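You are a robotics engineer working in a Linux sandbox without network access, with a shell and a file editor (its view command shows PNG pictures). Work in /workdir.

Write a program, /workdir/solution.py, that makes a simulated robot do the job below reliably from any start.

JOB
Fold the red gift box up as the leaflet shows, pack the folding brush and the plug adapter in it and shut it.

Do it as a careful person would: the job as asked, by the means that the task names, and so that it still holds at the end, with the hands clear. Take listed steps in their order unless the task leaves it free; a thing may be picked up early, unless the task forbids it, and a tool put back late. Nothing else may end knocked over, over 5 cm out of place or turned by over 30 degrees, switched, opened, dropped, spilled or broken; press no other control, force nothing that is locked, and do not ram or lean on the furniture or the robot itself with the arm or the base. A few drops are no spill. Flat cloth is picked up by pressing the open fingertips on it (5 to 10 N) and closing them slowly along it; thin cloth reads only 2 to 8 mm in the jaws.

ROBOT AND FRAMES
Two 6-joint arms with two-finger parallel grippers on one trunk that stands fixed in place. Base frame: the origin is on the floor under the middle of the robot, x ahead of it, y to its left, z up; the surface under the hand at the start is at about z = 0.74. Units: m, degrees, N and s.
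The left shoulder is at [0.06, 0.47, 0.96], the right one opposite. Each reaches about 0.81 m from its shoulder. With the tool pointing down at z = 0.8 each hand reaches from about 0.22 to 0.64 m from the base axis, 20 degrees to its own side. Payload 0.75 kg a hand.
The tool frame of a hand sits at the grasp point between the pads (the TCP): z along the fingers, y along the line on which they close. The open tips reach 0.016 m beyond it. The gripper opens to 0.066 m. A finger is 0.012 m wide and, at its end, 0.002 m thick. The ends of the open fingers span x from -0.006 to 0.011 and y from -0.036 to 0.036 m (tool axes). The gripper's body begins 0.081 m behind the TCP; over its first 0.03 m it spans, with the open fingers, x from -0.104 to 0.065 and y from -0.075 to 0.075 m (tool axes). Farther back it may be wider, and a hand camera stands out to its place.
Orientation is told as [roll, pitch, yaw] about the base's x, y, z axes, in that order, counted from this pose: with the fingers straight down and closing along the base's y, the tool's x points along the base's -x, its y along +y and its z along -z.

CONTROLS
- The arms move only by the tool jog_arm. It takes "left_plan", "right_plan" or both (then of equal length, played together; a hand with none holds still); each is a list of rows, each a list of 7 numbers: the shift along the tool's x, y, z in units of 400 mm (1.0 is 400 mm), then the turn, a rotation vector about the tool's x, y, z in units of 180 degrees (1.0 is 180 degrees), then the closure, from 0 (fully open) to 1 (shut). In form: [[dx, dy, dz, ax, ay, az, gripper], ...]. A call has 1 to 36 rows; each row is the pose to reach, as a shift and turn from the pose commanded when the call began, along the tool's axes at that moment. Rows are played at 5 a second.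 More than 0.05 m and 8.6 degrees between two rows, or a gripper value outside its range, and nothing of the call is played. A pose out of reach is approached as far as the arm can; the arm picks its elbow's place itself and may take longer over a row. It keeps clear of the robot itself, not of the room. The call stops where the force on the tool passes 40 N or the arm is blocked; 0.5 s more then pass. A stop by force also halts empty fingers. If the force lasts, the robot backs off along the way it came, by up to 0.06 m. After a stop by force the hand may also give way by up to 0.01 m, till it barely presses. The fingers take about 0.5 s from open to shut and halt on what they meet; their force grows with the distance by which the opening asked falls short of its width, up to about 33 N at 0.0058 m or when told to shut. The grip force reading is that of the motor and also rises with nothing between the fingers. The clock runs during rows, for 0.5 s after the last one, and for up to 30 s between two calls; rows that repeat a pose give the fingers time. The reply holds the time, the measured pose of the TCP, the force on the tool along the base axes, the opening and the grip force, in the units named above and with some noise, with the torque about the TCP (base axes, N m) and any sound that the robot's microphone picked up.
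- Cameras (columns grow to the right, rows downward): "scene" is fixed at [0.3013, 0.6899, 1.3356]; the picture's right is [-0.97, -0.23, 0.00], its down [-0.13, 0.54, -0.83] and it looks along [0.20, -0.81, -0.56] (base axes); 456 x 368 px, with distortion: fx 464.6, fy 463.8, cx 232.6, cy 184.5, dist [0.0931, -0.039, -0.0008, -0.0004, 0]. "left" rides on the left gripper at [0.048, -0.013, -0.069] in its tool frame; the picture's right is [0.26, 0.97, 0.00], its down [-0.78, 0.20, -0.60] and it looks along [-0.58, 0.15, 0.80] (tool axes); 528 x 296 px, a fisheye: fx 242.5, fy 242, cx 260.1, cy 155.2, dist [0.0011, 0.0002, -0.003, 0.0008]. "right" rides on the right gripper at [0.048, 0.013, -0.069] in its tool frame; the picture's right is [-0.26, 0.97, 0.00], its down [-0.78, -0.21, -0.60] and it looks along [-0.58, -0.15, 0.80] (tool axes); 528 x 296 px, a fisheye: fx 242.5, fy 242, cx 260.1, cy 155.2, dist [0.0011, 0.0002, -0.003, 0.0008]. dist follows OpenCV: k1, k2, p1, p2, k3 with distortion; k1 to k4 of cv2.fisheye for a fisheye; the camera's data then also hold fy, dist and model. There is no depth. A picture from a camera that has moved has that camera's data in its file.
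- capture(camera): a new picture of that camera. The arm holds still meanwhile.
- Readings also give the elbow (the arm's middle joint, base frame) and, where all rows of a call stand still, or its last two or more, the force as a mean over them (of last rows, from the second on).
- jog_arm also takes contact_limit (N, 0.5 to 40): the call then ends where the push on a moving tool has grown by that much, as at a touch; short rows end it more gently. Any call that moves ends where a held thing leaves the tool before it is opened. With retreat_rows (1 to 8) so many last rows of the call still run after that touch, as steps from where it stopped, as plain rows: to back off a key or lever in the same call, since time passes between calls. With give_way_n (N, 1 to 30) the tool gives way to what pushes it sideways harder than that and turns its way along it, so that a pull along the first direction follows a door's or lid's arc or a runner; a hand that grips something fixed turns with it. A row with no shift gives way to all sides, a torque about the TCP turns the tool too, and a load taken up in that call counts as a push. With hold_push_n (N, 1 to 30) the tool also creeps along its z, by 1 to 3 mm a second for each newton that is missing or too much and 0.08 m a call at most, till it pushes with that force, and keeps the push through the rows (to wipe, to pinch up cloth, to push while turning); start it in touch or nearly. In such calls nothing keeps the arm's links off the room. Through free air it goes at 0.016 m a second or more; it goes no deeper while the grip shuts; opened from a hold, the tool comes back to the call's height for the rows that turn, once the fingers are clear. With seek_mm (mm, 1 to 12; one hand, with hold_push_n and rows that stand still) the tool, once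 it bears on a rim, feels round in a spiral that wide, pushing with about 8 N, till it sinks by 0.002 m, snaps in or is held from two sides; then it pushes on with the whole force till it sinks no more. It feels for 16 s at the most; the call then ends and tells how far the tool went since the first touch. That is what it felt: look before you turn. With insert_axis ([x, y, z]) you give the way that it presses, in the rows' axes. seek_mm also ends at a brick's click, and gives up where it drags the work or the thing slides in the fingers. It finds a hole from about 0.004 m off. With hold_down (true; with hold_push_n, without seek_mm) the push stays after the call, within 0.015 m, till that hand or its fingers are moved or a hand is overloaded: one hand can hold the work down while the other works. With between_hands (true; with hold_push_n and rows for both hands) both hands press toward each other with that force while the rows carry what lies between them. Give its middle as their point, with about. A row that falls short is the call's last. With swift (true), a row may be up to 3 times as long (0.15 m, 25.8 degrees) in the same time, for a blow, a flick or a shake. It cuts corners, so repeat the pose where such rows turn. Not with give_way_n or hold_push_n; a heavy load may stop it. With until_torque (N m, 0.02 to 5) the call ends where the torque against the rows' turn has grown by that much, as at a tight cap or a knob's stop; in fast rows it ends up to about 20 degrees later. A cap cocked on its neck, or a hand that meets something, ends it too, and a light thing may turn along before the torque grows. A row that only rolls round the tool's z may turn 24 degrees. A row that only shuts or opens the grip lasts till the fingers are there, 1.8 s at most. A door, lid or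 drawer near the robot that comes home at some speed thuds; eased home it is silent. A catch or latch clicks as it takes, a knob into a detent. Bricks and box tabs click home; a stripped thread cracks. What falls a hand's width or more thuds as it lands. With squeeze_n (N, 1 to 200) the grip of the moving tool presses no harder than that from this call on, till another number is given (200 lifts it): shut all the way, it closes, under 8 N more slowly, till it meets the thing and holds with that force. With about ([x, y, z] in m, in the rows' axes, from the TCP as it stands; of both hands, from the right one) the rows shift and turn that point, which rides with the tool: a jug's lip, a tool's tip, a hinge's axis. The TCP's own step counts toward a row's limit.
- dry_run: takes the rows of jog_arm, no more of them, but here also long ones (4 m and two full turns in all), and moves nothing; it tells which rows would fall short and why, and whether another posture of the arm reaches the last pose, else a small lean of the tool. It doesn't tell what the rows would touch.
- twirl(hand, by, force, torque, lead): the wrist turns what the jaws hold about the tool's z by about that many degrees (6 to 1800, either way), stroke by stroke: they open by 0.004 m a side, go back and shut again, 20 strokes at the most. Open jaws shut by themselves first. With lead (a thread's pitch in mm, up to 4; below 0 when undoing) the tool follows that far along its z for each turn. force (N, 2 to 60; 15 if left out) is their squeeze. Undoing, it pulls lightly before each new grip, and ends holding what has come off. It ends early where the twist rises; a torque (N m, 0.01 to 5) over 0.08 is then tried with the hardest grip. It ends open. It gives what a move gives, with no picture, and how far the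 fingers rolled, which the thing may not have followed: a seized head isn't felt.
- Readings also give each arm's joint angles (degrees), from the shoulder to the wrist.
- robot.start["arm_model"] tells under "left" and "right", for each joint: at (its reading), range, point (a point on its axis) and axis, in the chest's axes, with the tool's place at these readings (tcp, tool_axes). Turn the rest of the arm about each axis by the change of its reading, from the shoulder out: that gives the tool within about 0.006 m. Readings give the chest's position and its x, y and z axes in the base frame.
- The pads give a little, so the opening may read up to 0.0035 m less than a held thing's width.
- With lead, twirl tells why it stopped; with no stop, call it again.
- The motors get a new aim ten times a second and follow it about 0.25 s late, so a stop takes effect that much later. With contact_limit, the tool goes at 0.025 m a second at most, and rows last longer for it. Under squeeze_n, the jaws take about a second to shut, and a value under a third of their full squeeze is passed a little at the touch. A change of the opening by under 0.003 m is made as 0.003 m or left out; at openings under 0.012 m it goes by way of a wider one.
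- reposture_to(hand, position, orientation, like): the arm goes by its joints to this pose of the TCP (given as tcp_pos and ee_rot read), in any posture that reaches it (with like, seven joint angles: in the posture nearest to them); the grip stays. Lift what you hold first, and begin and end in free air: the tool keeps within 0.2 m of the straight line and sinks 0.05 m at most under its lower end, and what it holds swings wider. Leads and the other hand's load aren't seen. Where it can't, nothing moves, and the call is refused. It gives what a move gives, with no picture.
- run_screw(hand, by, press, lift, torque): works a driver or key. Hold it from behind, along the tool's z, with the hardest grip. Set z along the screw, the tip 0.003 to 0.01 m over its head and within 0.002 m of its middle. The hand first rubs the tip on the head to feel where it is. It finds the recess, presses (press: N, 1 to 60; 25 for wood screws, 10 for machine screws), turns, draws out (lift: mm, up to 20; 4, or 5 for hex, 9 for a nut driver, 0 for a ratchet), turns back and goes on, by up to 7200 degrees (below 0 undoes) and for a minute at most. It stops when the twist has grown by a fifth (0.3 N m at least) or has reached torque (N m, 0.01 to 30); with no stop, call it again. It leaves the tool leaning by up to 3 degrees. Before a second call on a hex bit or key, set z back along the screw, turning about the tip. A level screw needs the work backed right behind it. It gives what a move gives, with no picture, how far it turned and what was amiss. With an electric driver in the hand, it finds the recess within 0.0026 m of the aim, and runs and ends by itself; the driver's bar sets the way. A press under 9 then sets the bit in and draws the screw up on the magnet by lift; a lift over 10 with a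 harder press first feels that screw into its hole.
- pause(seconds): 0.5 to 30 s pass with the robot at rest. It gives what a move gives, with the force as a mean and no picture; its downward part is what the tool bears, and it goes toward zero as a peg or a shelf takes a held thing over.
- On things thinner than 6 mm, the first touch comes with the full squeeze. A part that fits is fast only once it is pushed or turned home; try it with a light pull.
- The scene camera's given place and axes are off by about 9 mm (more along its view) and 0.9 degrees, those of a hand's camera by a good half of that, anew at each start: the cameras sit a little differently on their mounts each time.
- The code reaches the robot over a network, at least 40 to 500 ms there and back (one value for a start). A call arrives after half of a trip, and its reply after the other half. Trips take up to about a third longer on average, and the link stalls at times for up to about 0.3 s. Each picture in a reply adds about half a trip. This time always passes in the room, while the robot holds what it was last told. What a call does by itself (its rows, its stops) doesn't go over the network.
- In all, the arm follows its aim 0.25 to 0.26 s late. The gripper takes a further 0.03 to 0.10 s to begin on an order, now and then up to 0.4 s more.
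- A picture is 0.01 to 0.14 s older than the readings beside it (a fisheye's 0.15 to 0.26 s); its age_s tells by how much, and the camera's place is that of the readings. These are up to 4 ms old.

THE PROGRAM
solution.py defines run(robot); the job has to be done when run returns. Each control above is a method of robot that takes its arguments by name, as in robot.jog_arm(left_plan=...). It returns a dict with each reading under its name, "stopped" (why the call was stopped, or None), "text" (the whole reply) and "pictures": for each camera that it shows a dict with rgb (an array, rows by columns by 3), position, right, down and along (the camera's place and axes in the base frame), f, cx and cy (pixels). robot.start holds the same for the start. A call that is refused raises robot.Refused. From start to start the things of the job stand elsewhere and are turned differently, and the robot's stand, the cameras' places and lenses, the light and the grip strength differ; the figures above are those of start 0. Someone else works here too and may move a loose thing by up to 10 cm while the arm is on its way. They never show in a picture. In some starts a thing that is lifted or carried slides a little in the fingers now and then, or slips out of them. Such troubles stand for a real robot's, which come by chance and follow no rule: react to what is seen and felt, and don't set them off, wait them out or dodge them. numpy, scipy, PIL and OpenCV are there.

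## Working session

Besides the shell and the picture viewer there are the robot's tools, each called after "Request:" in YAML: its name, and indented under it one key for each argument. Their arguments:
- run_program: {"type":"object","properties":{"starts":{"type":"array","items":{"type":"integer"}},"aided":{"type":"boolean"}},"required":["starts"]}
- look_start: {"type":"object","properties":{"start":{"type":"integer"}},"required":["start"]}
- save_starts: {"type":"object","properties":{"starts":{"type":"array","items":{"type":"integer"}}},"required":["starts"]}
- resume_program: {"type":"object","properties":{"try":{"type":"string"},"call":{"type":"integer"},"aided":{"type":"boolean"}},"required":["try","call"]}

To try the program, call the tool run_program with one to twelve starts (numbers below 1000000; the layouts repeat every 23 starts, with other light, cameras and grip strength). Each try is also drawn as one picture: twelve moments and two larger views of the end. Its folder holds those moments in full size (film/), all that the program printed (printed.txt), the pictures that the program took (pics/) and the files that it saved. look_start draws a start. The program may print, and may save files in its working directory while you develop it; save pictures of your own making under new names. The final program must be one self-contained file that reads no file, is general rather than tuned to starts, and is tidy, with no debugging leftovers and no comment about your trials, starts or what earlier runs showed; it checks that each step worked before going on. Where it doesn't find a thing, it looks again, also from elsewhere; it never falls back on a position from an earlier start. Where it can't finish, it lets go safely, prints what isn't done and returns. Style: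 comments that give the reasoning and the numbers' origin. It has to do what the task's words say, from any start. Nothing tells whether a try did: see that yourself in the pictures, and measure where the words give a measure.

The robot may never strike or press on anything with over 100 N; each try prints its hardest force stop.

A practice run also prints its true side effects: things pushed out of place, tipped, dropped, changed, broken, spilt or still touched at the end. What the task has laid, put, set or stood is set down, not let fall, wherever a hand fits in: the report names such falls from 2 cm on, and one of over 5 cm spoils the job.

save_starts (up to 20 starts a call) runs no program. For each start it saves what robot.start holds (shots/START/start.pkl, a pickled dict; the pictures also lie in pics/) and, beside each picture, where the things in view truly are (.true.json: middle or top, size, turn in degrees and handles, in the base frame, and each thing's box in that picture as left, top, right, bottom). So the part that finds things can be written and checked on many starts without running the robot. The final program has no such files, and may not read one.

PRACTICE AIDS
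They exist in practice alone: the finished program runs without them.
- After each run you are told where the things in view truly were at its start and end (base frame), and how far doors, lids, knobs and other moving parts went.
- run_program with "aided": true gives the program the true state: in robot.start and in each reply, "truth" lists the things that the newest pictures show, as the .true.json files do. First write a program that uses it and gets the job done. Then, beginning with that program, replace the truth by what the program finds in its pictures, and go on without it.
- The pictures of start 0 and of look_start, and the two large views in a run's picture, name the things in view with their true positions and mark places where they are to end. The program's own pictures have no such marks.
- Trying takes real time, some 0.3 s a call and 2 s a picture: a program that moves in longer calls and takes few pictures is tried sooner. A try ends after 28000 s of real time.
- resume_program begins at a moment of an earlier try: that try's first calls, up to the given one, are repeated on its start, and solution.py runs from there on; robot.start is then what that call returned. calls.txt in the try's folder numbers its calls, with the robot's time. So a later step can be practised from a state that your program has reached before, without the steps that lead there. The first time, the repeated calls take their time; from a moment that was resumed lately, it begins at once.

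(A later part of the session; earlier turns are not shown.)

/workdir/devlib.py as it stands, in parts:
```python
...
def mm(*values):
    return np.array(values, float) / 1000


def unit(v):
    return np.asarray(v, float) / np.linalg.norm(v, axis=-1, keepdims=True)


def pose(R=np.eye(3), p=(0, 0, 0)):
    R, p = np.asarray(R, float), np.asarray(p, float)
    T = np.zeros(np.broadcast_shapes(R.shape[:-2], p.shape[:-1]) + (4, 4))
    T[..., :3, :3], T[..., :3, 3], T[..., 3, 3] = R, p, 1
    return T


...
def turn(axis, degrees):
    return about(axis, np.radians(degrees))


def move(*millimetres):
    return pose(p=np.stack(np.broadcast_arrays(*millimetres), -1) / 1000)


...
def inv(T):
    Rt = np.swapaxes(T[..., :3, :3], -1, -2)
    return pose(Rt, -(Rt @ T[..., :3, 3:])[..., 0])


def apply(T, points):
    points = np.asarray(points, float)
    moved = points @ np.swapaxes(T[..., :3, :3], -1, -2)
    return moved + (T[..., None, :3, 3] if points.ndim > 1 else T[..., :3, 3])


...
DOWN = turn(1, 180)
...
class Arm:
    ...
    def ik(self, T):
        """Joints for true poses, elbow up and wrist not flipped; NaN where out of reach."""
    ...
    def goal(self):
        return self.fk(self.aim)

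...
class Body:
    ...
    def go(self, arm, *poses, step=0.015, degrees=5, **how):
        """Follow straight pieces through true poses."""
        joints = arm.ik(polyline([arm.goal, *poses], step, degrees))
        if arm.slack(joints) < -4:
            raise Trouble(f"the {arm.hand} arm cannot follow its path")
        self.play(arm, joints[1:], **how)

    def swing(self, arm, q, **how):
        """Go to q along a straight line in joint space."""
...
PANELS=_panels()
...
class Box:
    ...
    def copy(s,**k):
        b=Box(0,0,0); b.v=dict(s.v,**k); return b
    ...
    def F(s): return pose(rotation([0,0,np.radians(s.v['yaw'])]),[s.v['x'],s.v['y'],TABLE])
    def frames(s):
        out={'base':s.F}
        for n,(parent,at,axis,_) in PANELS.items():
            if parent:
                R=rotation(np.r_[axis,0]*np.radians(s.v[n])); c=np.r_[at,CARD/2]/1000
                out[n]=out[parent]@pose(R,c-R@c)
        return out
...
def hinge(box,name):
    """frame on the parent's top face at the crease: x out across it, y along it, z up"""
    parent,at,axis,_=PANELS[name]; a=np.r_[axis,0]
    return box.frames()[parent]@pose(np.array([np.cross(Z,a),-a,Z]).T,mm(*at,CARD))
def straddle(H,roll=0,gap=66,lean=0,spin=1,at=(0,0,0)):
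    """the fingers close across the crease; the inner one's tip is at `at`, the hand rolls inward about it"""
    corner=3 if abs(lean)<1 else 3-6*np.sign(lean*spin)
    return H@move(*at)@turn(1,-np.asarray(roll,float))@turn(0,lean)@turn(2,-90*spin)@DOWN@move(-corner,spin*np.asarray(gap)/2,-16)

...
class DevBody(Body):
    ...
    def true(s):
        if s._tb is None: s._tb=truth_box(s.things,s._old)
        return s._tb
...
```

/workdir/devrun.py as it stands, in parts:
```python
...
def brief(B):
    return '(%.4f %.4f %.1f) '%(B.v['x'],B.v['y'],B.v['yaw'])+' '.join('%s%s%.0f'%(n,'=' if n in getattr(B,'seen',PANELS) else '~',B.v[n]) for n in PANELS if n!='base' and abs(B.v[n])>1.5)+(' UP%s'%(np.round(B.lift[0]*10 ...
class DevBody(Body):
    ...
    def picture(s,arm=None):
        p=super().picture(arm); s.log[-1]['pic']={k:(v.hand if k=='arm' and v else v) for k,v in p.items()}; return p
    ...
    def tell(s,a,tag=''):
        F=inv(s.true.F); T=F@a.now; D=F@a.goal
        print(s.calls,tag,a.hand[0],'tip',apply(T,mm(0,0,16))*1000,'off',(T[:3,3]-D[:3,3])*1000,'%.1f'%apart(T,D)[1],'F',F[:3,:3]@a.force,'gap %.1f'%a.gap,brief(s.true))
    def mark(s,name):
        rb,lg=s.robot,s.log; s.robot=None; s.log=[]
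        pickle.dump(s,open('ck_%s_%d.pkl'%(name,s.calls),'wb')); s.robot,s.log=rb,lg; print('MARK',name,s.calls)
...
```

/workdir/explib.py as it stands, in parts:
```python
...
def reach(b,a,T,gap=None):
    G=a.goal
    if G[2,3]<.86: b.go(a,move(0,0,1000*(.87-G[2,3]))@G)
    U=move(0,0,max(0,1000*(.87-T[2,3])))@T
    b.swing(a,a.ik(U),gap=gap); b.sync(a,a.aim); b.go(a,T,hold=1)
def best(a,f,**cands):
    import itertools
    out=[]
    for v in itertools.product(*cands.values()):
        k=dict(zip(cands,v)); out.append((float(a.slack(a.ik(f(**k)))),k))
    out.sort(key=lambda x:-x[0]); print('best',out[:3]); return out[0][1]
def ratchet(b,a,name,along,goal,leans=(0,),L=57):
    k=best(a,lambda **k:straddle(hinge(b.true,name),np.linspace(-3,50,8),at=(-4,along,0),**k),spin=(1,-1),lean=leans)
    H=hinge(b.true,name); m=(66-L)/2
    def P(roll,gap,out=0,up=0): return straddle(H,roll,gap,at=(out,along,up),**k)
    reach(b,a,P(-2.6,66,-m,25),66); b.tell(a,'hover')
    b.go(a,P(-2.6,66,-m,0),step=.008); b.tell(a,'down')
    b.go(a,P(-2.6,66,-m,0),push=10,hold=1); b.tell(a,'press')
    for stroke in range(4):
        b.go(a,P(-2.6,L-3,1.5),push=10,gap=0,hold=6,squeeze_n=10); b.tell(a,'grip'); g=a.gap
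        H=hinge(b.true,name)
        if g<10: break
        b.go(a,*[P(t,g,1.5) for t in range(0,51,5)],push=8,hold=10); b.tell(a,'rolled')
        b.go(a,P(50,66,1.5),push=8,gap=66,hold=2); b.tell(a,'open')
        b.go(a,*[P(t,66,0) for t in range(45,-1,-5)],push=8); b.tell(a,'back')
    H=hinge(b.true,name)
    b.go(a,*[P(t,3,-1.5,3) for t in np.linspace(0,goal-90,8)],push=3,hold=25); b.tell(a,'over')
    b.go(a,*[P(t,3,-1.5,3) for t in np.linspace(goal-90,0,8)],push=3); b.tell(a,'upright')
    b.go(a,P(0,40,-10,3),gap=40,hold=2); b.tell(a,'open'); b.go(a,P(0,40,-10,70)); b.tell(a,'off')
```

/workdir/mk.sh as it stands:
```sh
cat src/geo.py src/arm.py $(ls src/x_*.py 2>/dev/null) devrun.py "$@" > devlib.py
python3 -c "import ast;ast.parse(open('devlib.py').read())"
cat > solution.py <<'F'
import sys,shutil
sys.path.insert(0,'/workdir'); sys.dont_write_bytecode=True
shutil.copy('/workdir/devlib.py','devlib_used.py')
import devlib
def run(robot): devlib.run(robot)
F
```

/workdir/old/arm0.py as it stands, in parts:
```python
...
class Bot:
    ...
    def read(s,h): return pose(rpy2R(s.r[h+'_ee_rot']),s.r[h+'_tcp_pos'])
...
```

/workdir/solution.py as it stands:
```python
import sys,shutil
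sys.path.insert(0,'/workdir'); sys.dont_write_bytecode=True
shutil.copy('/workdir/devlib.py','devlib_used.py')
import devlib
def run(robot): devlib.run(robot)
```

Request:
resume_program:
  try: "runs/016_start8"
  call: 11
  aided: true

```text
start 8: the program ran to its end; ended at 104 s after 33 calls; force stops 0; side effects: none; picture: runs/018_start8/film.png
truly, at the start (base frame, m): red gift box middle [0.355, -0.144, 0.741], turned 2.0 degrees; folding brush middle [0.575, -0.019, 0.75], turned 47.0 degrees; red gift box inside top [0.355, -0.142, 0.743], turned 2.0 degrees; plug adapter middle [0.59, -0.214, 0.751], turned -128.0 degrees; red gift box lid middle [0.348, 0.041, 0.741], turned to -0.0 degrees (shut 90.0, open 0.0); red gift box back wall middle [0.352, -0.049, 0.741], turned to -0.0 degrees (shut 90.0, open 0.0); red gift box lid flap middle [0.344, 0.126, 0.741], turned to -0.0 degrees (shut 90.0, open 0.0); red gift box right lid wing middle [0.456, 0.049, 0.741], turned to 0.0 degrees (shut 90.0, open 0.0); red gift box left lid wing middle [0.24, 0.04, 0.741], turned to 0.0 degrees (shut 90.0, open 0.0); red gift box right back ear middle [0.472, -0.047, 0.741], turned to 0.0 degrees (shut 90.0, open 0.0); red gift box left back ear middle [0.232, -0.056, 0.741], turned to 0.0 degrees (shut 90.0, open 0.0); short finger middle [0.465, 0.195, 0.76], turned -90.0 degrees; red gift box inner wall middle [0.362, -0.302, 0.741], turned to -0.0 degrees (shut 90.0, open 0.0); red gift box wall top middle [0.361, -0.271, 0.741], turned to -0.0 degrees (shut 90.0, open 0.0); red gift box front wall middle [0.359, -0.239, 0.741], turned to -0.0 degrees (shut 90.0, open 0.0); red gift box right side middle [0.475, -0.139, 0.741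], turned to -0.0 degrees (shut 90.0, open 0.0)
truly, at the end (base frame, m): red gift box middle [0.377, -0.136, 0.741], turned 3.0 degrees; folding brush middle [0.577, -0.019, 0.75], turned 49.0 degrees; red gift box inside top [0.376, -0.134, 0.743], turned 3.0 degrees; plug adapter middle [0.59, -0.214, 0.751], turned -128.0 degrees; red gift box left side middle [0.278, -0.141, 0.769], turned to 75.7 degrees (shut 90.0, open 0.0); red gift box left back ear middle [0.273, -0.048, 0.769], turned to -0.3 degrees (shut 90.0, open 0.0); red gift box left front ear middle [0.283, -0.233, 0.769], turned to 0.0 degrees (shut 90.0, open 0.0); red gift box back wall middle [0.372, -0.041, 0.742], turned to 0.0 degrees (shut 90.0, open 0.0); red gift box front wall middle [0.381, -0.231, 0.742], turned to 0.1 degrees (shut 90.0, open 0.0); red gift box wall top middle [0.383, -0.263, 0.742], turned to 0.0 degrees (shut 90.0, open 0.0); red gift box left lid wing middle [0.259, 0.047, 0.742], turned to 0.3 degrees (shut 90.0, open 0.0); red gift box inner wall middle [0.385, -0.294, 0.742], turned to 0.0 degrees (shut 90.0, open 0.0); red gift box lid middle [0.367, 0.049, 0.742], turned to -0.0 degrees (shut 90.0, open 0.0); red gift box right side middle [0.497, -0.13, 0.742], turned to 0.8 degrees (shut 90.0, open 0.0); red gift box right back ear middle [0.492, -0.037, 0.742], turned to 0.3 degrees (shut 90.0, open 0.0); red gift box right front ear middle [0.501, -0.222, 0.742], turned to 0.1 degrees (shut 90.0, open 0.0)
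truly, parts that move: red gift box lid turns from 90 (shut) to 0 (open) degrees: -0 at the start, -0.1 to 0.1 on the way, -0 at the end; red gift box back wall turns from 90 (shut) to 0 (open) degrees: -0 at the start, -0 to 0.4 on the way, 0 at the end; red gift box lid flap turns from 90 (shut) to 0 (open) degrees: -0 at the start, -0 to -0 on the way, -0 at the end; red gift box right lid wing turns from 90 (shut) to 0 (open) degrees: 0 at the start, 0 to 0.1 on the way, 0.1 at the end; red gift box left lid wing turns from 90 (shut) to 0 (open) degrees: 0 at the start, 0 to 0.3 on the way, 0.3 at the end; red gift box right back ear turns from 90 (shut) to 0 (open) degrees: 0 at the start, 0 to 0.4 on the way, 0.3 at the end; red gift box left back ear turns from 90 (shut) to 0 (open) degrees: 0 at the start, -0.3 to 0.1 on the way, -0.3 at the end; red gift box inner wall turns from 90 (shut) to 0 (open) degrees: -0 at the start, -0 to -0 on the way, 0 at the end
[-120.2    3.5    2.4] off [-0.3  0.5  0.9] 0.2 F [ 1.8  0.3 15.1] gap 65.8 (0.3957 -0.1388 4.3) 
23 grip r tip [-119.5    3.1    2.2] off [-1.9  0.3  0.4] 0.3 F [ 0.2  0.6 10.6] gap 57.4 (0.3932 -0.1390 4.3) 
24 rolled r tip [-109.4    3.1   25.6] off [2.  0.4 0.8] 1.0 F [-7.3 -5.8 16.4] gap 53.8 (0.3933 -0.1389 4.2) sideL=52
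25 open r tip [-113.     2.9   29.3] off [2.  0.6 1.3] 1.0 F [3.6 1.6 8.1] gap 64.3 (0.3941 -0.1384 4.2) sideL=24
26 back r tip [-124.9    2.4    3.9] off [0.4 0.1 0.9] 0.5 F [4.2 3.9 2.8] gap 65.8 (0.3940 -0.1385 4.1) sideL=24
27 grip r tip [-116.7    0.8    2.8] off [-0.9 -1.2  1. ] 0.2 F [2.3 2.6 5. ] gap 47.8 (0.3891 -0.1392 3.8) sideL=24
28 rolled r tip [-106.     0.7   22.8] off [ 2.8 -1.2  1.7] 1.1 F [-7.  -7.1 18. ] gap 46.3 (0.3897 -0.1387 3.4) sideL=77
29 open r tip [-111.     1.6   28.4] off [5.3 0.8 0.4] 1.5 F [5.8 2.8 7.5] gap 65.0 (0.3914 -0.1378 3.3) sideL=40
30 back r tip [-123.5    1.7    3.6] off [ 2.1 -0.   0.6] 0.2 F [3.8 4.3 2.7] gap 66.0 (0.3902 -0.1393 3.1) sideL=40
31 grip r tip [-111.5    1.3    2.9] off [ 0.3 -0.8  1.1] 0.4 F [3.2 3.5 3.7] gap 40.8 (0.3810 -0.1410 2.7) sideL=40
32 rolled r tip [-89.5   1.2   9. ] off [ 1.5 -1.8 -9.3] 1.7 F [-6.  -3.9  2.6] gap 2.9 (0.3663 -0.1428 2.1) sideL=131 UP(np.float64(2.0), 1)
33 open r tip [-109.6    1.4   28.4] off [1.6 2.8 0.5] 1.5 F [3.4 3.1 7. ] gap 64.6 (0.3780 -0.1373 2.5) sideL=73
34 back r tip [-121.9    1.2    3.7] off [-0.2  0.9  0.7] 0.5 F [ 3.1  3.9 -1.9] gap 65.8 (0.3781 -0.1384 2.7) sideL=73
35 grip r tip [-110.2    0.9    2.7] off [-0.4 -0.8  0.9] 0.3 F [2.1 2.8 3.8] gap 39.6 (0.3708 -0.1405 2.6) sideL=72
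36 rolled r tip [-89.4   0.8   8.4] off [ 1.6 -1.8 -9.5] 1.4 F [-5.  -3.4  2.7] gap 2.9 (0.3564 -0.1418 1.9) sideL=132 UP(np.float64(1.0), 1)
37 open r tip [-109.9    0.7   28.6] off [1.2 2.6 0.6] 1.5 F [3.9 3.7 6.5] gap 65.0 (0.3678 -0.1365 2.2) sideL=76
38 back r tip [-121.7    0.9    3.9] off [0.1 1.2 0.9] 0.6 F [2.4 5.4 3.7] gap 66.0 (0.3680 -0.1377 2.3) sideL=76
39 over r tip [-93.3   3.   22.3] off [ 6.3  1.  15.5] 0.8 F [ -7.  -10.   27.5] gap 63.4 (0.3764 -0.1352 2.9) sideL=76
40 upright r tip [-101.1    1.4    4. ] off [-1. -1. -2.] 0.3 F [ 4.3  4.2 -3.5] gap 66.0 (0.3764 -0.1357 2.9) sideL=76
41 open r tip [-110.6    2.7    6.3] off [-0.6  0.1  0.3] 0.2 F [ 3.5  4.1 -3.2] gap 50.9 (0.3765 -0.1357 2.9) sideL=76
42 off r tip [-110.2    2.1   72.3] off [-0.2 -0.5 -0.7] 0.3 F [ 0.1 -0.9 -4.5] gap 38.9 (0.3765 -0.1357 2.9) sideL=76
MARK sideL 44
```

```bash
cd /workdir; cp runs/018_start8/ck_sideL_44.pkl resume.pkl; python3 - <<'E'
s=open('explib.py').read()
s=s[:s.index('def ratchet')]
s+='''def shut(b,a,T,push,n=10):
    for i in range(6):
        g=a.gap; b.go(a,T,push=push,gap=0,hold=4,squeeze_n=n)
        if abs(a.gap-g)<1.5 or a.gap<4: break
def ratchet(b,a,name,along,goal,leans=(0,),L=57,top=50):
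    k=best(a,lambda **k:straddle(hinge(b.true,name),np.linspace(-3,top,8),at=(-4,along,0),**k),spin=(1,-1),lean=leans)
    H=hinge(b.true,name); m=min(8,(66-L)/2); W=L+2*m
    def P(roll,gap,out=0,up=0): return straddle(H,roll,gap,at=(out,along,up),**k)
    reach(b,a,P(-2.6,W,-m,25),W)
    b.go(a,P(-2.6,W,-m,0),step=.008); b.go(a,P(-2.6,W,-m,0),push=10,hold=1); b.tell(a,'press')
    for stroke in range(4):
        r=-2.6 if stroke==0 else 0
        shut(b,a,P(r,(L-3,L-10,20,10)[stroke],1.5),10); b.tell(a,'grip'); g=a.gap
        rel=90 if g<10 else 2.6 if stroke==0 else np.degrees(np.arccos(min(1,(g+3)/L)))
        t1=min(top,goal-rel); done=goal-rel<=top or g<10
        b.go(a,*[P(t,g,1.5 if g>10 else -1.5,0 if g>10 else 4) for t in np.linspace(0,t1,10)],push=8 if g>10 else 2,hold=25); b.tell(a,'rolled')
        if done: break
        b.go(a,P(t1,66,1.5),push=8,gap=66,hold=3)
        b.go(a,*[P(t,66,0) for t in np.linspace(t1,0,10)],push=8); b.tell(a,'back')
    t2=max(0,0.6*(rel+t1)-90)
    b.go(a,*[P(t,g,-1.5,4) for t in np.linspace(t1,t2,8)])
    b.go(a,P(t2,40,-12,4),gap=40,hold=6,squeeze_n=200); b.go(a,P(t2,40,-12,70)); b.tell(a,'off')
def pinch(box,name,at,spin=1,lean=0,z=(1,0)):
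    """pinch panel at flat point at (mm; tips there), fingers pointing along flat direction z"""
    R=np.array([np.cross(Z*spin,np.r_[z,0]),Z*spin,np.r_[z,0]]).T
    return box.frames()[name]@move(*at,1.5)@pose(R)@turn(1,lean)@move(-3,0,-16)
def ear(b,a,name,goal=150,r=38,depth=13):
    B=b.true; side=PANELS[name][0]; sx=1 if side=='sideR' else -1; sy=1 if 'B' in name else -1
    def P(e,spin,s=88): return pinch(B.copy(**{side:s,name:e}),name,(sx*(146.5-depth),sy*(63.2+r)),spin,z=(-sx,0))
    e0=B.v[name]
    k=best(a,lambda spin:np.array([P(e,spin) for e in np.linspace(e0,goal,10)]),spin=(1,-1))
    T=P(e0,**k); T[:3,3]+=apply(P(e0,s=B.v[side],**k),mm(3,0,16))-apply(T,mm(3,0,16))
    reach(b,a,move(0,0,25)@T,26); b.go(a,T,step=.008); b.tell(a,'around')
    shut(b,a,T,0,8); b.tell(a,'pinched')
    b.go(a,P(e0,**k),step=.005,push=1); b.tell(a,'up')
    for e1,e2 in((e0,60),(60,110),(110,goal)):
        b.go(a,*[P(e,**k) for e in np.linspace(e1,e2,8)],push=1,hold=25*(e2==goal)); b.tell(a,'turned')
    b.go(a,*[P(e,**k) for e in np.linspace(goal,90,8)],push=1); b.tell(a,'back')
    b.go(a,P(90,**k),gap=20,hold=4,squeeze_n=200); b.go(a,move(0,0,35)@a.goal); b.tell(a,'off')
'''
open('explib.py','w').write(s)
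E
cat > exp2.py <<'E'
def body(b,resumed):
    L,R=b.arms
    ratchet(b,R,'sideR',0,128); b.picture(R); b.mark('sideR')
    ear(b,R,'earFL'); b.picture(R); ear(b,R,'earFR'); b.picture(R); b.picture()
    b.mark('earsF')
E
sh mk.sh explib.py exp2.py; sed -i "s/(' UP%s'%(np.round(B.lift\[0\]\*1000),B.lift\[1\]).__repr__()/(' UP%.0f,%s'%(B.lift[0]*1000,B.lift[1])/" devrun.py; sh mk.sh explib.py exp2.py
```

```text
(no output)
```

Request:
resume_program:
  try: "runs/018_start8"
  call: 44
  aided: true

```text
start 8: the program ran to its end; ended at 261 s after 57 calls; force stops 0; side effects: none; picture: runs/019_start8/film.png
truly, at the start (base frame, m): red gift box middle [0.355, -0.144, 0.741], turned 2.0 degrees; folding brush middle [0.575, -0.019, 0.75], turned 47.0 degrees; red gift box inside top [0.355, -0.142, 0.743], turned 2.0 degrees; plug adapter middle [0.59, -0.214, 0.751], turned -128.0 degrees; red gift box lid middle [0.348, 0.041, 0.741], turned to -0.0 degrees (shut 90.0, open 0.0); red gift box back wall middle [0.352, -0.049, 0.741], turned to -0.0 degrees (shut 90.0, open 0.0); red gift box lid flap middle [0.344, 0.126, 0.741], turned to -0.0 degrees (shut 90.0, open 0.0); red gift box right lid wing middle [0.456, 0.049, 0.741], turned to 0.0 degrees (shut 90.0, open 0.0); red gift box left lid wing middle [0.24, 0.04, 0.741], turned to 0.0 degrees (shut 90.0, open 0.0); red gift box right back ear middle [0.472, -0.047, 0.741], turned to 0.0 degrees (shut 90.0, open 0.0); red gift box left back ear middle [0.232, -0.056, 0.741], turned to 0.0 degrees (shut 90.0, open 0.0); short finger middle [0.465, 0.195, 0.76], turned -90.0 degrees; red gift box inner wall middle [0.362, -0.302, 0.741], turned to -0.0 degrees (shut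 90.0, open 0.0); red gift box wall top middle [0.361, -0.271, 0.741], turned to -0.0 degrees (shut 90.0, open 0.0); red gift box front wall middle [0.359, -0.239, 0.741], turned to -0.0 degrees (shut 90.0, open 0.0); red gift box right side middle [0.475, -0.139, 0.741], turned to -0.0 degrees (shut 90.0, open 0.0)
truly, at the end (base frame, m): red gift box middle [0.334, -0.039, 0.741], turned 6.0 degrees; folding brush middle [0.577, -0.019, 0.75], turned 49.0 degrees; red gift box inside top [0.334, -0.037, 0.743], turned 6.0 degrees; plug adapter middle [0.59, -0.214, 0.751], turned -128.0 degrees; red gift box right front ear middle [0.42, -0.108, 0.777], turned to 60.1 degrees (shut 90.0, open 0.0); red gift box right side middle [0.435, -0.028, 0.768], turned to 69.9 degrees (shut 90.0, open 0.0); red gift box front wall middle [0.345, -0.134, 0.742], turned to 0.6 degrees (shut 90.0, open 0.0); red gift box wall top middle [0.348, -0.165, 0.742], turned to 0.0 degrees (shut 90.0, open 0.0); red gift box inner wall middle [0.351, -0.197, 0.742], turned to -0.0 degrees (shut 90.0, open 0.0); red gift box left front ear middle [0.269, -0.126, 0.775], turned to 56.9 degrees (shut 90.0, open 0.0); red gift box right back ear middle [0.425, 0.064, 0.768], turned to 0.3 degrees (shut 90.0, open 0.0); red gift box left side middle [0.237, -0.05, 0.769], turned to 76.0 degrees (shut 90.0, open 0.0); red gift box back wall middle [0.324, 0.056, 0.741], turned to -0.0 degrees (shut 90.0, open 0.0); red gift box left back ear middle [0.227, 0.042, 0.769], turned to 1.4 degrees (shut 90.0, open 0.0); red gift box lid flap middle [0.305, 0.23, 0.742], turned to 0.1 degrees (shut 90.0, open 0.0); long finger middle [0.465, 0.245, 0.766], turned -90.0 degrees
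truly, parts that move: red gift box lid turns from 90 (shut) to 0 (open) degrees: -0 at the start, -0.1 to 0.1 on the way, -0 at the end; red gift box back wall turns from 90 (shut) to 0 (open) degrees: -0 at the start, -1.5 to 0.4 on the way, -0 at the end; red gift box lid flap turns from 90 (shut) to 0 (open) degrees: -0 at the start, -0 to 0.1 on the way, 0.1 at the end; red gift box right lid wing turns from 90 (shut) to 0 (open) degrees: 0 at the start, 0 to 0.8 on the way, 0.7 at the end; red gift box left lid wing turns from 90 (shut) to 0 (open) degrees: 0 at the start, 0 to 0.9 on the way, 0.2 at the end; red gift box right back ear turns from 90 (shut) to 0 (open) degrees: 0 at the start, 0 to 0.4 on the way, 0.3 at the end; red gift box left back ear turns from 90 (shut) to 0 (open) degrees: 0 at the start, -0.3 to 2 on the way, 1.4 at the end; red gift box inner wall turns from 90 (shut) to 0 (open) degrees: -0 at the start, -0 to -0 on the way, -0 at the end
 0.2  0.2 -0.3] 0.3 F [ 0.6 -0.  -3.3] gap 40.6 (0.3760 -0.1378 3.0) sideR=70 sideL=75
MARK sideR 70
best [(27.256930175475468, {'spin': 1}), (-99.0, {'spin': -1})]
75 around r tip [-102.9 -104.2   41.8] off [-0.4 -0.  -0.2] 0.1 F [ 1.9 -0.2  1.5] gap 26.4 (0.3760 -0.1378 3.0) sideR=70 sideL=75
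76 pinched r tip [-101.  -105.    40.8] off [-0.6 -0.2 -1.2] 0.1 F [ 1.1 -0.   2.7] gap 3.6 (0.3732 -0.1367 3.3) sideR=70 sideL=79 UP0,1
77 up r tip [ -94.4 -105.1   42.3] off [-0.8 -0.2 -1.2] 0.4 F [-4.3 -2.4  1.2] gap 2.4 (0.3736 -0.1348 4.5) sideR=69 sideL=87
78 turned r tip [ -77.1 -100.9   44.1] off [-0.3 -1.4 -0.6] 0.6 F [-5.4 -2.   1. ] gap 2.4 (0.3256 -0.0987 36.5) sideR=69 sideL=88 earFL=25
79 turned r tip [-54.6 -74.3  44.4] off [-0.4 -1.9 -0.4] 0.2 F [-3.9 -1.4  1.1] gap 2.4 (0.3250 -0.0993 36.2) sideR=69 sideL=89 earFL=76
81 turned r tip [-56.7 -46.8  42.8] off [-0.3 -1.8 -1.4] 0.3 F [ 3.1  0.2 -1.4] gap 2.4 (0.3244 -0.0997 35.8) sideR=69 sideL=89 earFL=117
82 back r tip [-60.6 -86.6  43.7] off [ 0.4  0.8 -1.2] 0.2 F [ 5.2  2.2 -2.9] gap 2.4 (0.3251 -0.0971 36.1) sideR=69 sideL=88 earFL=57
84 off r tip [-61.3 -87.6  79.2] off [-0.4 -0.3 -0.7] 0.1 F [-1.   0.6 -3.7] gap 19.4 (0.3251 -0.0971 36.1) sideR=69 sideL=82 earFL=57 earBL=2
best [(40.70371090526701, {'spin': 1}), (-99.0, {'spin': -1})]
90 around r tip [106.1 -97.5  41.4] off [-0.2  0.5  0.6] 0.2 F [0.4 0.4 2.1] gap 26.4 (0.3253 -0.0972 36.1) sideR=69 sideL=81 earFL=57 earBL=2
91 pinched r tip [101.1 -98.4  40.9] off [-0.8  0.4  0.1] 0.5 F [0.9 0.2 3.7] gap 3.8 (0.3286 -0.0919 35.2) front=2 sideR=78 earFR=-2 sideL=76 earFL=57 UP2,2
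92 up r tip [ 93.  -98.   42.5] off [ 1.1 -0.6 -1. ] 0.2 F [10.8  1.2 -1.6] gap 2.6 (0.3271 -0.0933 34.4) sideR=87 sideL=76 earFL=57 earBL=2 UP0,1
93 turned r tip [ 77.2 -93.4  43.8] off [ 0.1 -0.3 -0.7] 0.2 F [ 7.1  4.8 -1.8] gap 2.6 (0.3360 -0.0418 6.6) sideR=88 earFR=30 sideL=76 earFL=57
94 turned r tip [ 60.6 -71.1  44.1] off [-0.5 -1.2 -0.5] 0.2 F [-8.1 -5.5  2.8] gap 2.6 (0.3352 -0.0406 6.4) sideR=88 earFR=80 sideL=76 earFL=57
96 turned r tip [ 64.2 -48.6  43.8] off [ 0.6  0.4 -0.3] 0.2 F [-5.1 -4.9  1.2] gap 2.6 (0.3365 -0.0382 6.9) sideR=89 earFR=120 sideL=76 earFL=57
97 back r tip [ 65.  -81.3  44.5] off [-1.1  1.4 -0.2] 0.3 F [ 6.4  6.6 -3. ] gap 2.6 (0.3345 -0.0390 6.2) sideR=87 earFR=60 sideL=76 earFL=57
99 off r tip [ 66.2 -82.8  80. ] off [-0.2 -0.1  0.3] 0.2 F [-0.2 -0.4 -3.7] gap 19.7 (0.3342 -0.0391 6.3) sideR=70 earFR=60 sideL=76 earFL=57
MARK earsF 101
```

```bash
cd /workdir; head -14 runs/019_start8/printed.txt | cut -c1-170; cp runs/019_start8/ck_sideR_70.pkl resume.pkl; cat >> explib.py <<'E'
def poke(a,p,tilt=0,az=None,spin=0):
    """both fingertips at p, the hand leaning back towards its shoulder"""
    if az is None: d=np.asarray(p)-a.shoulder; az=np.degrees(np.arctan2(d[1],d[0]))
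    corner=3 if tilt==0 else 9 if spin==0 else -3
    return pose(p=p)@turn(2,az)@turn(1,-tilt)@DOWN@turn(2,spin)@move(-corner,0,-16)
def hold(b,a,at,tilt=25,gap=40,push=6):
    T=poke(a,apply(b.true.F,mm(*at,3)),tilt)
    reach(b,a,move(0,0,15)@T,gap); b.go(a,T,step=.008); b.go(a,T,push=push,hold=1); b.tell(a,'hold')
def away(b,a):
    b.go(a,move(0,0,max(0,(.9-a.goal[2,3])*1000))@a.goal); s=np.sign(a.shoulder[1])
    b.swing(a,a.ik(pose(p=[.33,.33*s,1.0])@turn(2,-40*s)@DOWN))
def drag(b,a,at,goal,tilt=0,az=None):
    B=b.true; T0=poke(a,apply(B.F,mm(*at,3)),tilt,az); G=inv(B.F)@T0
    reach(b,a,move(0,0,15)@T0,66); b.go(a,T0,step=.008); b.go(a,T0,push=6,hold=1)
    T1=B.copy(x=goal[0],y=goal[1],yaw=goal[2]).F@G
    b.go(a,T1,push=unit(T1[:3,3]-T0[:3,3])*3-6*Z,step=.012,degrees=3); b.tell(a,'dragged'); b.go(a,move(0,0,20)@T1)
E
cat > exp2.py <<'E'
def body(b,resumed):
    L,R=b.arms
    drag(b,R,(0,-20),(.355,-.09,0),10); b.picture(R)
    hold(b,L,(0,200),20)
    ear(b,R,'earFL'); b.picture(R); ear(b,R,'earFR'); b.picture(R); b.picture(); away(b,L)
    b.mark('earsF')
    drag(b,R,(0,0),(.345,.01,10),20); b.picture(R)
    hold(b,R,(0,-150),20)
    ear(b,L,'earBL'); b.picture(L); ear(b,L,'earBR'); b.picture(L); b.picture(); away(b,L); away(b,R); b.picture()
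    b.mark('earsB')
E
sh mk.sh explib.py exp2.py
```

```text
best [(21.53181099816312, {'spin': -1, 'lean': 0}), (-99.0, {'spin': 1, 'lean': 0})]
50 press r tip [121.2   2.7   1.8] off [ 1.2 -0.4  0.3] 0.3 F [-4.3 -2.2 14.6] gap 65.8 (0.3765 -0.1357 2.9) sideL=76
52 grip r tip [118.4   2.6   1.9] off [ 0.5 -0.6  0.1] 0.1 F [ 1.2  0.7 12.6] gap 60.0 (0.3785 -0.1358 3.0) sideL=76
54 rolled r tip [109.6   3.3  25.5] off [-0.6 -0.2 -0.4] 0.9 F [-0.9 -1.2 13.7] gap 53.0 (0.3784 -0.1342 2.0) sideR=52 sideL=76
56 back r tip [125.7   3.9   3.9] off [0.4 0.  0.9] 0.1 F [-5.8 -4.   9.7] gap 66.0 (0.3756 -0.1346 2.0) sideR=25 sideL=76
58 grip r tip [117.6   3.7   4.4] off [ 0.4 -1.1  1.4] 0.4 F [7.6 4.7 5.7] gap 48.2 (0.3757 -0.1347 1.6) sideR=25 sideL=75
60 rolled r tip [106.    5.1  24.1] off [-0.4  1.4  2.7] 0.8 F [-0.7 -1.2 15.3] gap 45.6 (0.3783 -0.1336 1.5) sideR=76 sideL=75
62 back r tip [124.2   5.9   3.5] off [-0.3  1.5  0.5] 0.3 F [-6.3 -3.5 10.4] gap 65.5 (0.3764 -0.1337 1.4) sideR=42 sideL=75
65 grip r tip [91.9  4.7  3.8] off [-5.3  0.7  0.8] 0.5 F [0.4 0.5 5.2] gap 2.4 (0.3822 -0.1368 3.1) sideR=87 sideL=75
66 rolled r tip [91.2  5.   5.8] off [-0.8 -0.2 -1.9] 0.4 F [1.9 1.7 4. ] gap 2.6 (0.3754 -0.1374 2.5) sideR=121 sideL=75
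69 off r tip [100.3   5.2  72.7] off [ 0.2  0.2 -0.3] 0.3 F [ 0.6 -0.  -3.3] gap 40.6 (0.3760 -0.1378 3.0) sideR=70 sideL=75
MARK sideR 70
best [(27.256930175475468, {'spin': 1}), (-99.0, {'spin': -1})]
75 around r tip [-102.9 -104.2   41.8] off [-0.4 -0.  -0.2] 0.1 F [ 1.9 -0.2  1.5] gap 26.4 (0.3760 -0.1378 3.0) sideR=70 sideL=75
```

Request:
resume_program:
  try: "runs/019_start8"
  call: 70
  aided: true

```text
start 8: the program ran to its end; ended at 368 s after 85 calls; force stops 0; side effects: gift box inner is still touched; gift box right back ear is still touched; picture: runs/020_start8/film.png
truly, at the start (base frame, m): red gift box middle [0.355, -0.144, 0.741], turned 2.0 degrees; folding brush middle [0.575, -0.019, 0.75], turned 47.0 degrees; red gift box inside top [0.355, -0.142, 0.743], turned 2.0 degrees; plug adapter middle [0.59, -0.214, 0.751], turned -128.0 degrees; red gift box lid middle [0.348, 0.041, 0.741], turned to -0.0 degrees (shut 90.0, open 0.0); red gift box back wall middle [0.352, -0.049, 0.741], turned to -0.0 degrees (shut 90.0, open 0.0); red gift box lid flap middle [0.344, 0.126, 0.741], turned to -0.0 degrees (shut 90.0, open 0.0); red gift box right lid wing middle [0.456, 0.049, 0.741], turned to 0.0 degrees (shut 90.0, open 0.0); red gift box left lid wing middle [0.24, 0.04, 0.741], turned to 0.0 degrees (shut 90.0, open 0.0); red gift box right back ear middle [0.472, -0.047, 0.741], turned to 0.0 degrees (shut 90.0, open 0.0); red gift box left back ear middle [0.232, -0.056, 0.741], turned to 0.0 degrees (shut 90.0, open 0.0); short finger middle [0.465, 0.195, 0.76], turned -90.0 degrees; red gift box inner wall middle [0.362, -0.302, 0.741], turned to -0.0 degrees (shut 90.0, open 0.0); red gift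 box wall top middle [0.361, -0.271, 0.741], turned to -0.0 degrees (shut 90.0, open 0.0); red gift box front wall middle [0.359, -0.239, 0.741], turned to -0.0 degrees (shut 90.0, open 0.0); red gift box right side middle [0.475, -0.139, 0.741], turned to -0.0 degrees (shut 90.0, open 0.0)
truly, at the end (base frame, m): red gift box middle [0.342, -0.056, 0.742], turned -1.0 degrees; folding brush middle [0.577, -0.019, 0.75], turned 49.0 degrees; red gift box inside top [0.342, -0.054, 0.743], turned -1.0 degrees; plug adapter middle [0.59, -0.214, 0.751], turned -128.0 degrees; red gift box inner wall middle [0.338, -0.214, 0.741], turned to 0.5 degrees (shut 90.0, open 0.0); red gift box wall top middle [0.339, -0.183, 0.741], turned to 0.1 degrees (shut 90.0, open 0.0); red gift box right back ear middle [0.436, 0.035, 0.77], turned to 0.9 degrees (shut 90.0, open 0.0); red gift box front wall middle [0.34, -0.151, 0.742], turned to -0.8 degrees (shut 90.0, open 0.0); red gift box right front ear middle [0.404, -0.121, 0.772], turned to 87.6 degrees (shut 90.0, open 0.0); red gift box right lid wing middle [0.454, 0.13, 0.742], turned to 0.5 degrees (shut 90.0, open 0.0); red gift box right side middle [0.435, -0.058, 0.77], turned to 87.1 degrees (shut 90.0, open 0.0); red gift box left front ear middle [0.271, -0.119, 0.777], turned to 86.8 degrees (shut 90.0, open 0.0); red gift box back wall middle [0.344, 0.04, 0.742], turned to 0.2 degrees (shut 90.0, open 0.0); red gift box lid middle [0.346, 0.13, 0.742], turned to -0.0 degrees (shut 90.0, open 0.0); short finger middle [0.465, 0.195, 0.76], turned -90.0 degrees; red gift box left back ear middle [0.274, 0.01, 0.776], turned to 87.7 degrees (shut 90.0, open 0.0)
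truly, parts that move: red gift box lid turns from 90 (shut) to 0 (open) degrees: -0 at the start, -0.1 to 1 on the way, -0 at the end; red gift box back wall turns from 90 (shut) to 0 (open) degrees: -0 at the start, -1.5 to 1 on the way, 0.2 at the end; red gift box lid flap turns from 90 (shut) to 0 (open) degrees: -0 at the start, -0 to 0.1 on the way, 0.1 at the end; red gift box right lid wing turns from 90 (shut) to 0 (open) degrees: 0 at the start, 0 to 0.8 on the way, 0.5 at the end; red gift box left lid wing turns from 90 (shut) to 0 (open) degrees: 0 at the start, 0 to 0.9 on the way, 0.8 at the end; red gift box right back ear turns from 90 (shut) to 0 (open) degrees: 0 at the start, -1.3 to 0.9 on the way, 0.9 at the end; red gift box left back ear turns from 90 (shut) to 0 (open) degrees: 0 at the start, -1.5 to 149.5 on the way, 87.7 at the end; red gift box inner wall turns from 90 (shut) to 0 (open) degrees: -0 at the start, -0.1 to 1.5 on the way, 0.5 at the end
 42. ] off [-2.2 -0.5 -0.1] 0.5 F [ 0.7 -0.5  1.4] gap 25.9 (0.3417 -0.0557 -1.2) sideR=69 earFR=88 sideL=76 earFL=87
138 pinched l tip [-99.3 105.3  40.9] off [ 2.8  1.2 -1.3] 0.5 F [ 1.1 -1.   2. ] gap 3.6 (0.3417 -0.0557 -1.3) front=-3 sideR=69 earFR=88 sideL=80 earFL=87 UP1,1
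139 up l tip [-93.2 105.   42.3] off [-0.1  0.7 -1.2] 0.3 F [-3.6  4.4  0.3] gap 2.6 (0.3416 -0.0557 -1.2) front=-2 sideR=69 earFR=88 sideL=87 earFL=87 UP0,1
140 turned l tip [-57.4  85.2  43.9] off [ 0.2  1.3 -0.8] 0.5 F [-4.4  6.6  1.2] gap 2.6 (0.3416 -0.0558 -1.2) sideR=69 earFR=88 sideL=88 earFL=87 earBL=59
141 turned l tip [-53.7  50.7  43.9] off [ 0.8  1.5 -0.9] 0.4 F [-3.2  8.   1.7] gap 2.6 (0.3416 -0.0558 -1.2) sideR=69 earFR=88 sideL=88 earFL=87 earBL=109
143 turned l tip [-72.1  28.8  43.5] off [ 0.4  1.1 -0.7] 0.3 F [-2.4  5.9  1.5] gap 2.6 (0.3417 -0.0558 -1.2) sideR=69 earFR=88 sideL=88 earFL=87 earBL=150
144 back l tip [-51.4  63.6  44.2] off [ 0.5  0.3 -0.7] 0.3 F [ 4.3 -7.7 -2.2] gap 2.6 (0.3416 -0.0558 -1.2) sideR=69 earFR=88 sideL=88 earFL=87 earBL=91
146 off l tip [-51.6  63.7  79.8] off [ 0.4  0.5 -0.1] 0.1 F [ 0.2  0.3 -3.7] gap 19.7 (0.3417 -0.0558 -1.2) sideR=69 earFR=88 sideL=77 earFL=87 earBL=88
best [(-99.0, {'spin': 1}), (-99.0, {'spin': -1})]
152 around l tip [107.8 105.5  41.9] off [1.6 1.3 1.1] 0.2 F [ 1.5 -1.5  1.2] gap 25.7 (0.3417 -0.0557 -1.3) sideR=69 earFR=88 sideL~77 earFL=87 earBL~88
154 pinched l tip [106.3 105.6  40.8] off [ 0.2  1.5 -0. ] 0.2 F [ 2.2 -1.2  5.8] gap 4.8 (0.3417 -0.0557 -1.3) sideR=74 earFR=88 sideL~77 earFL=87 earBL~88
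155 up l tip [ 94.  105.3  42.8] off [ 1.3  1.2 -0.6] 0.3 F [ 4.6 -3.2 -2.1] gap 2.6 (0.3416 -0.0556 -1.2) sideR=87 earFR=88 sideL~77 earFL=87 earBL=88
Traceback (most recent call last):
  File "/workdir/devlib.py", line 500, in run
    try: body(b,robot.start['time_s']>0.5)
         ~~~~^^^^^^^^^^^^^^^^^^^^^^^^^^^^^
  File "/workdir/devlib.py", line 582, in body
    ear(b,L,'earBL'); b.picture(L); ear(b,L,'earBR'); b.picture(L); b.picture(); away(b,L); away(b,R); b.picture()
                                    ~~~^^^^^^^^^^^^^
  File "/workdir/devlib.py", line 555, in ear
    b.go(a,*[P(e,**k) for e in np.linspace(e1,e2,8)],push=1,hold=25*(e2==goal)); b.tell(a,'turned')
    ~~~~^^^^^^^^^^^^^^^^^^^^^^^^^^^^^^^^^^^^^^^^^^^^^^^^^^^^^^^^^^^^^^^^^^^^^^^
  File "/workdir/devlib.py", line 305, in go
    raise Trouble(f"the {arm.hand} arm cannot follow its path")
devlib.Trouble: the left arm cannot follow its path
```

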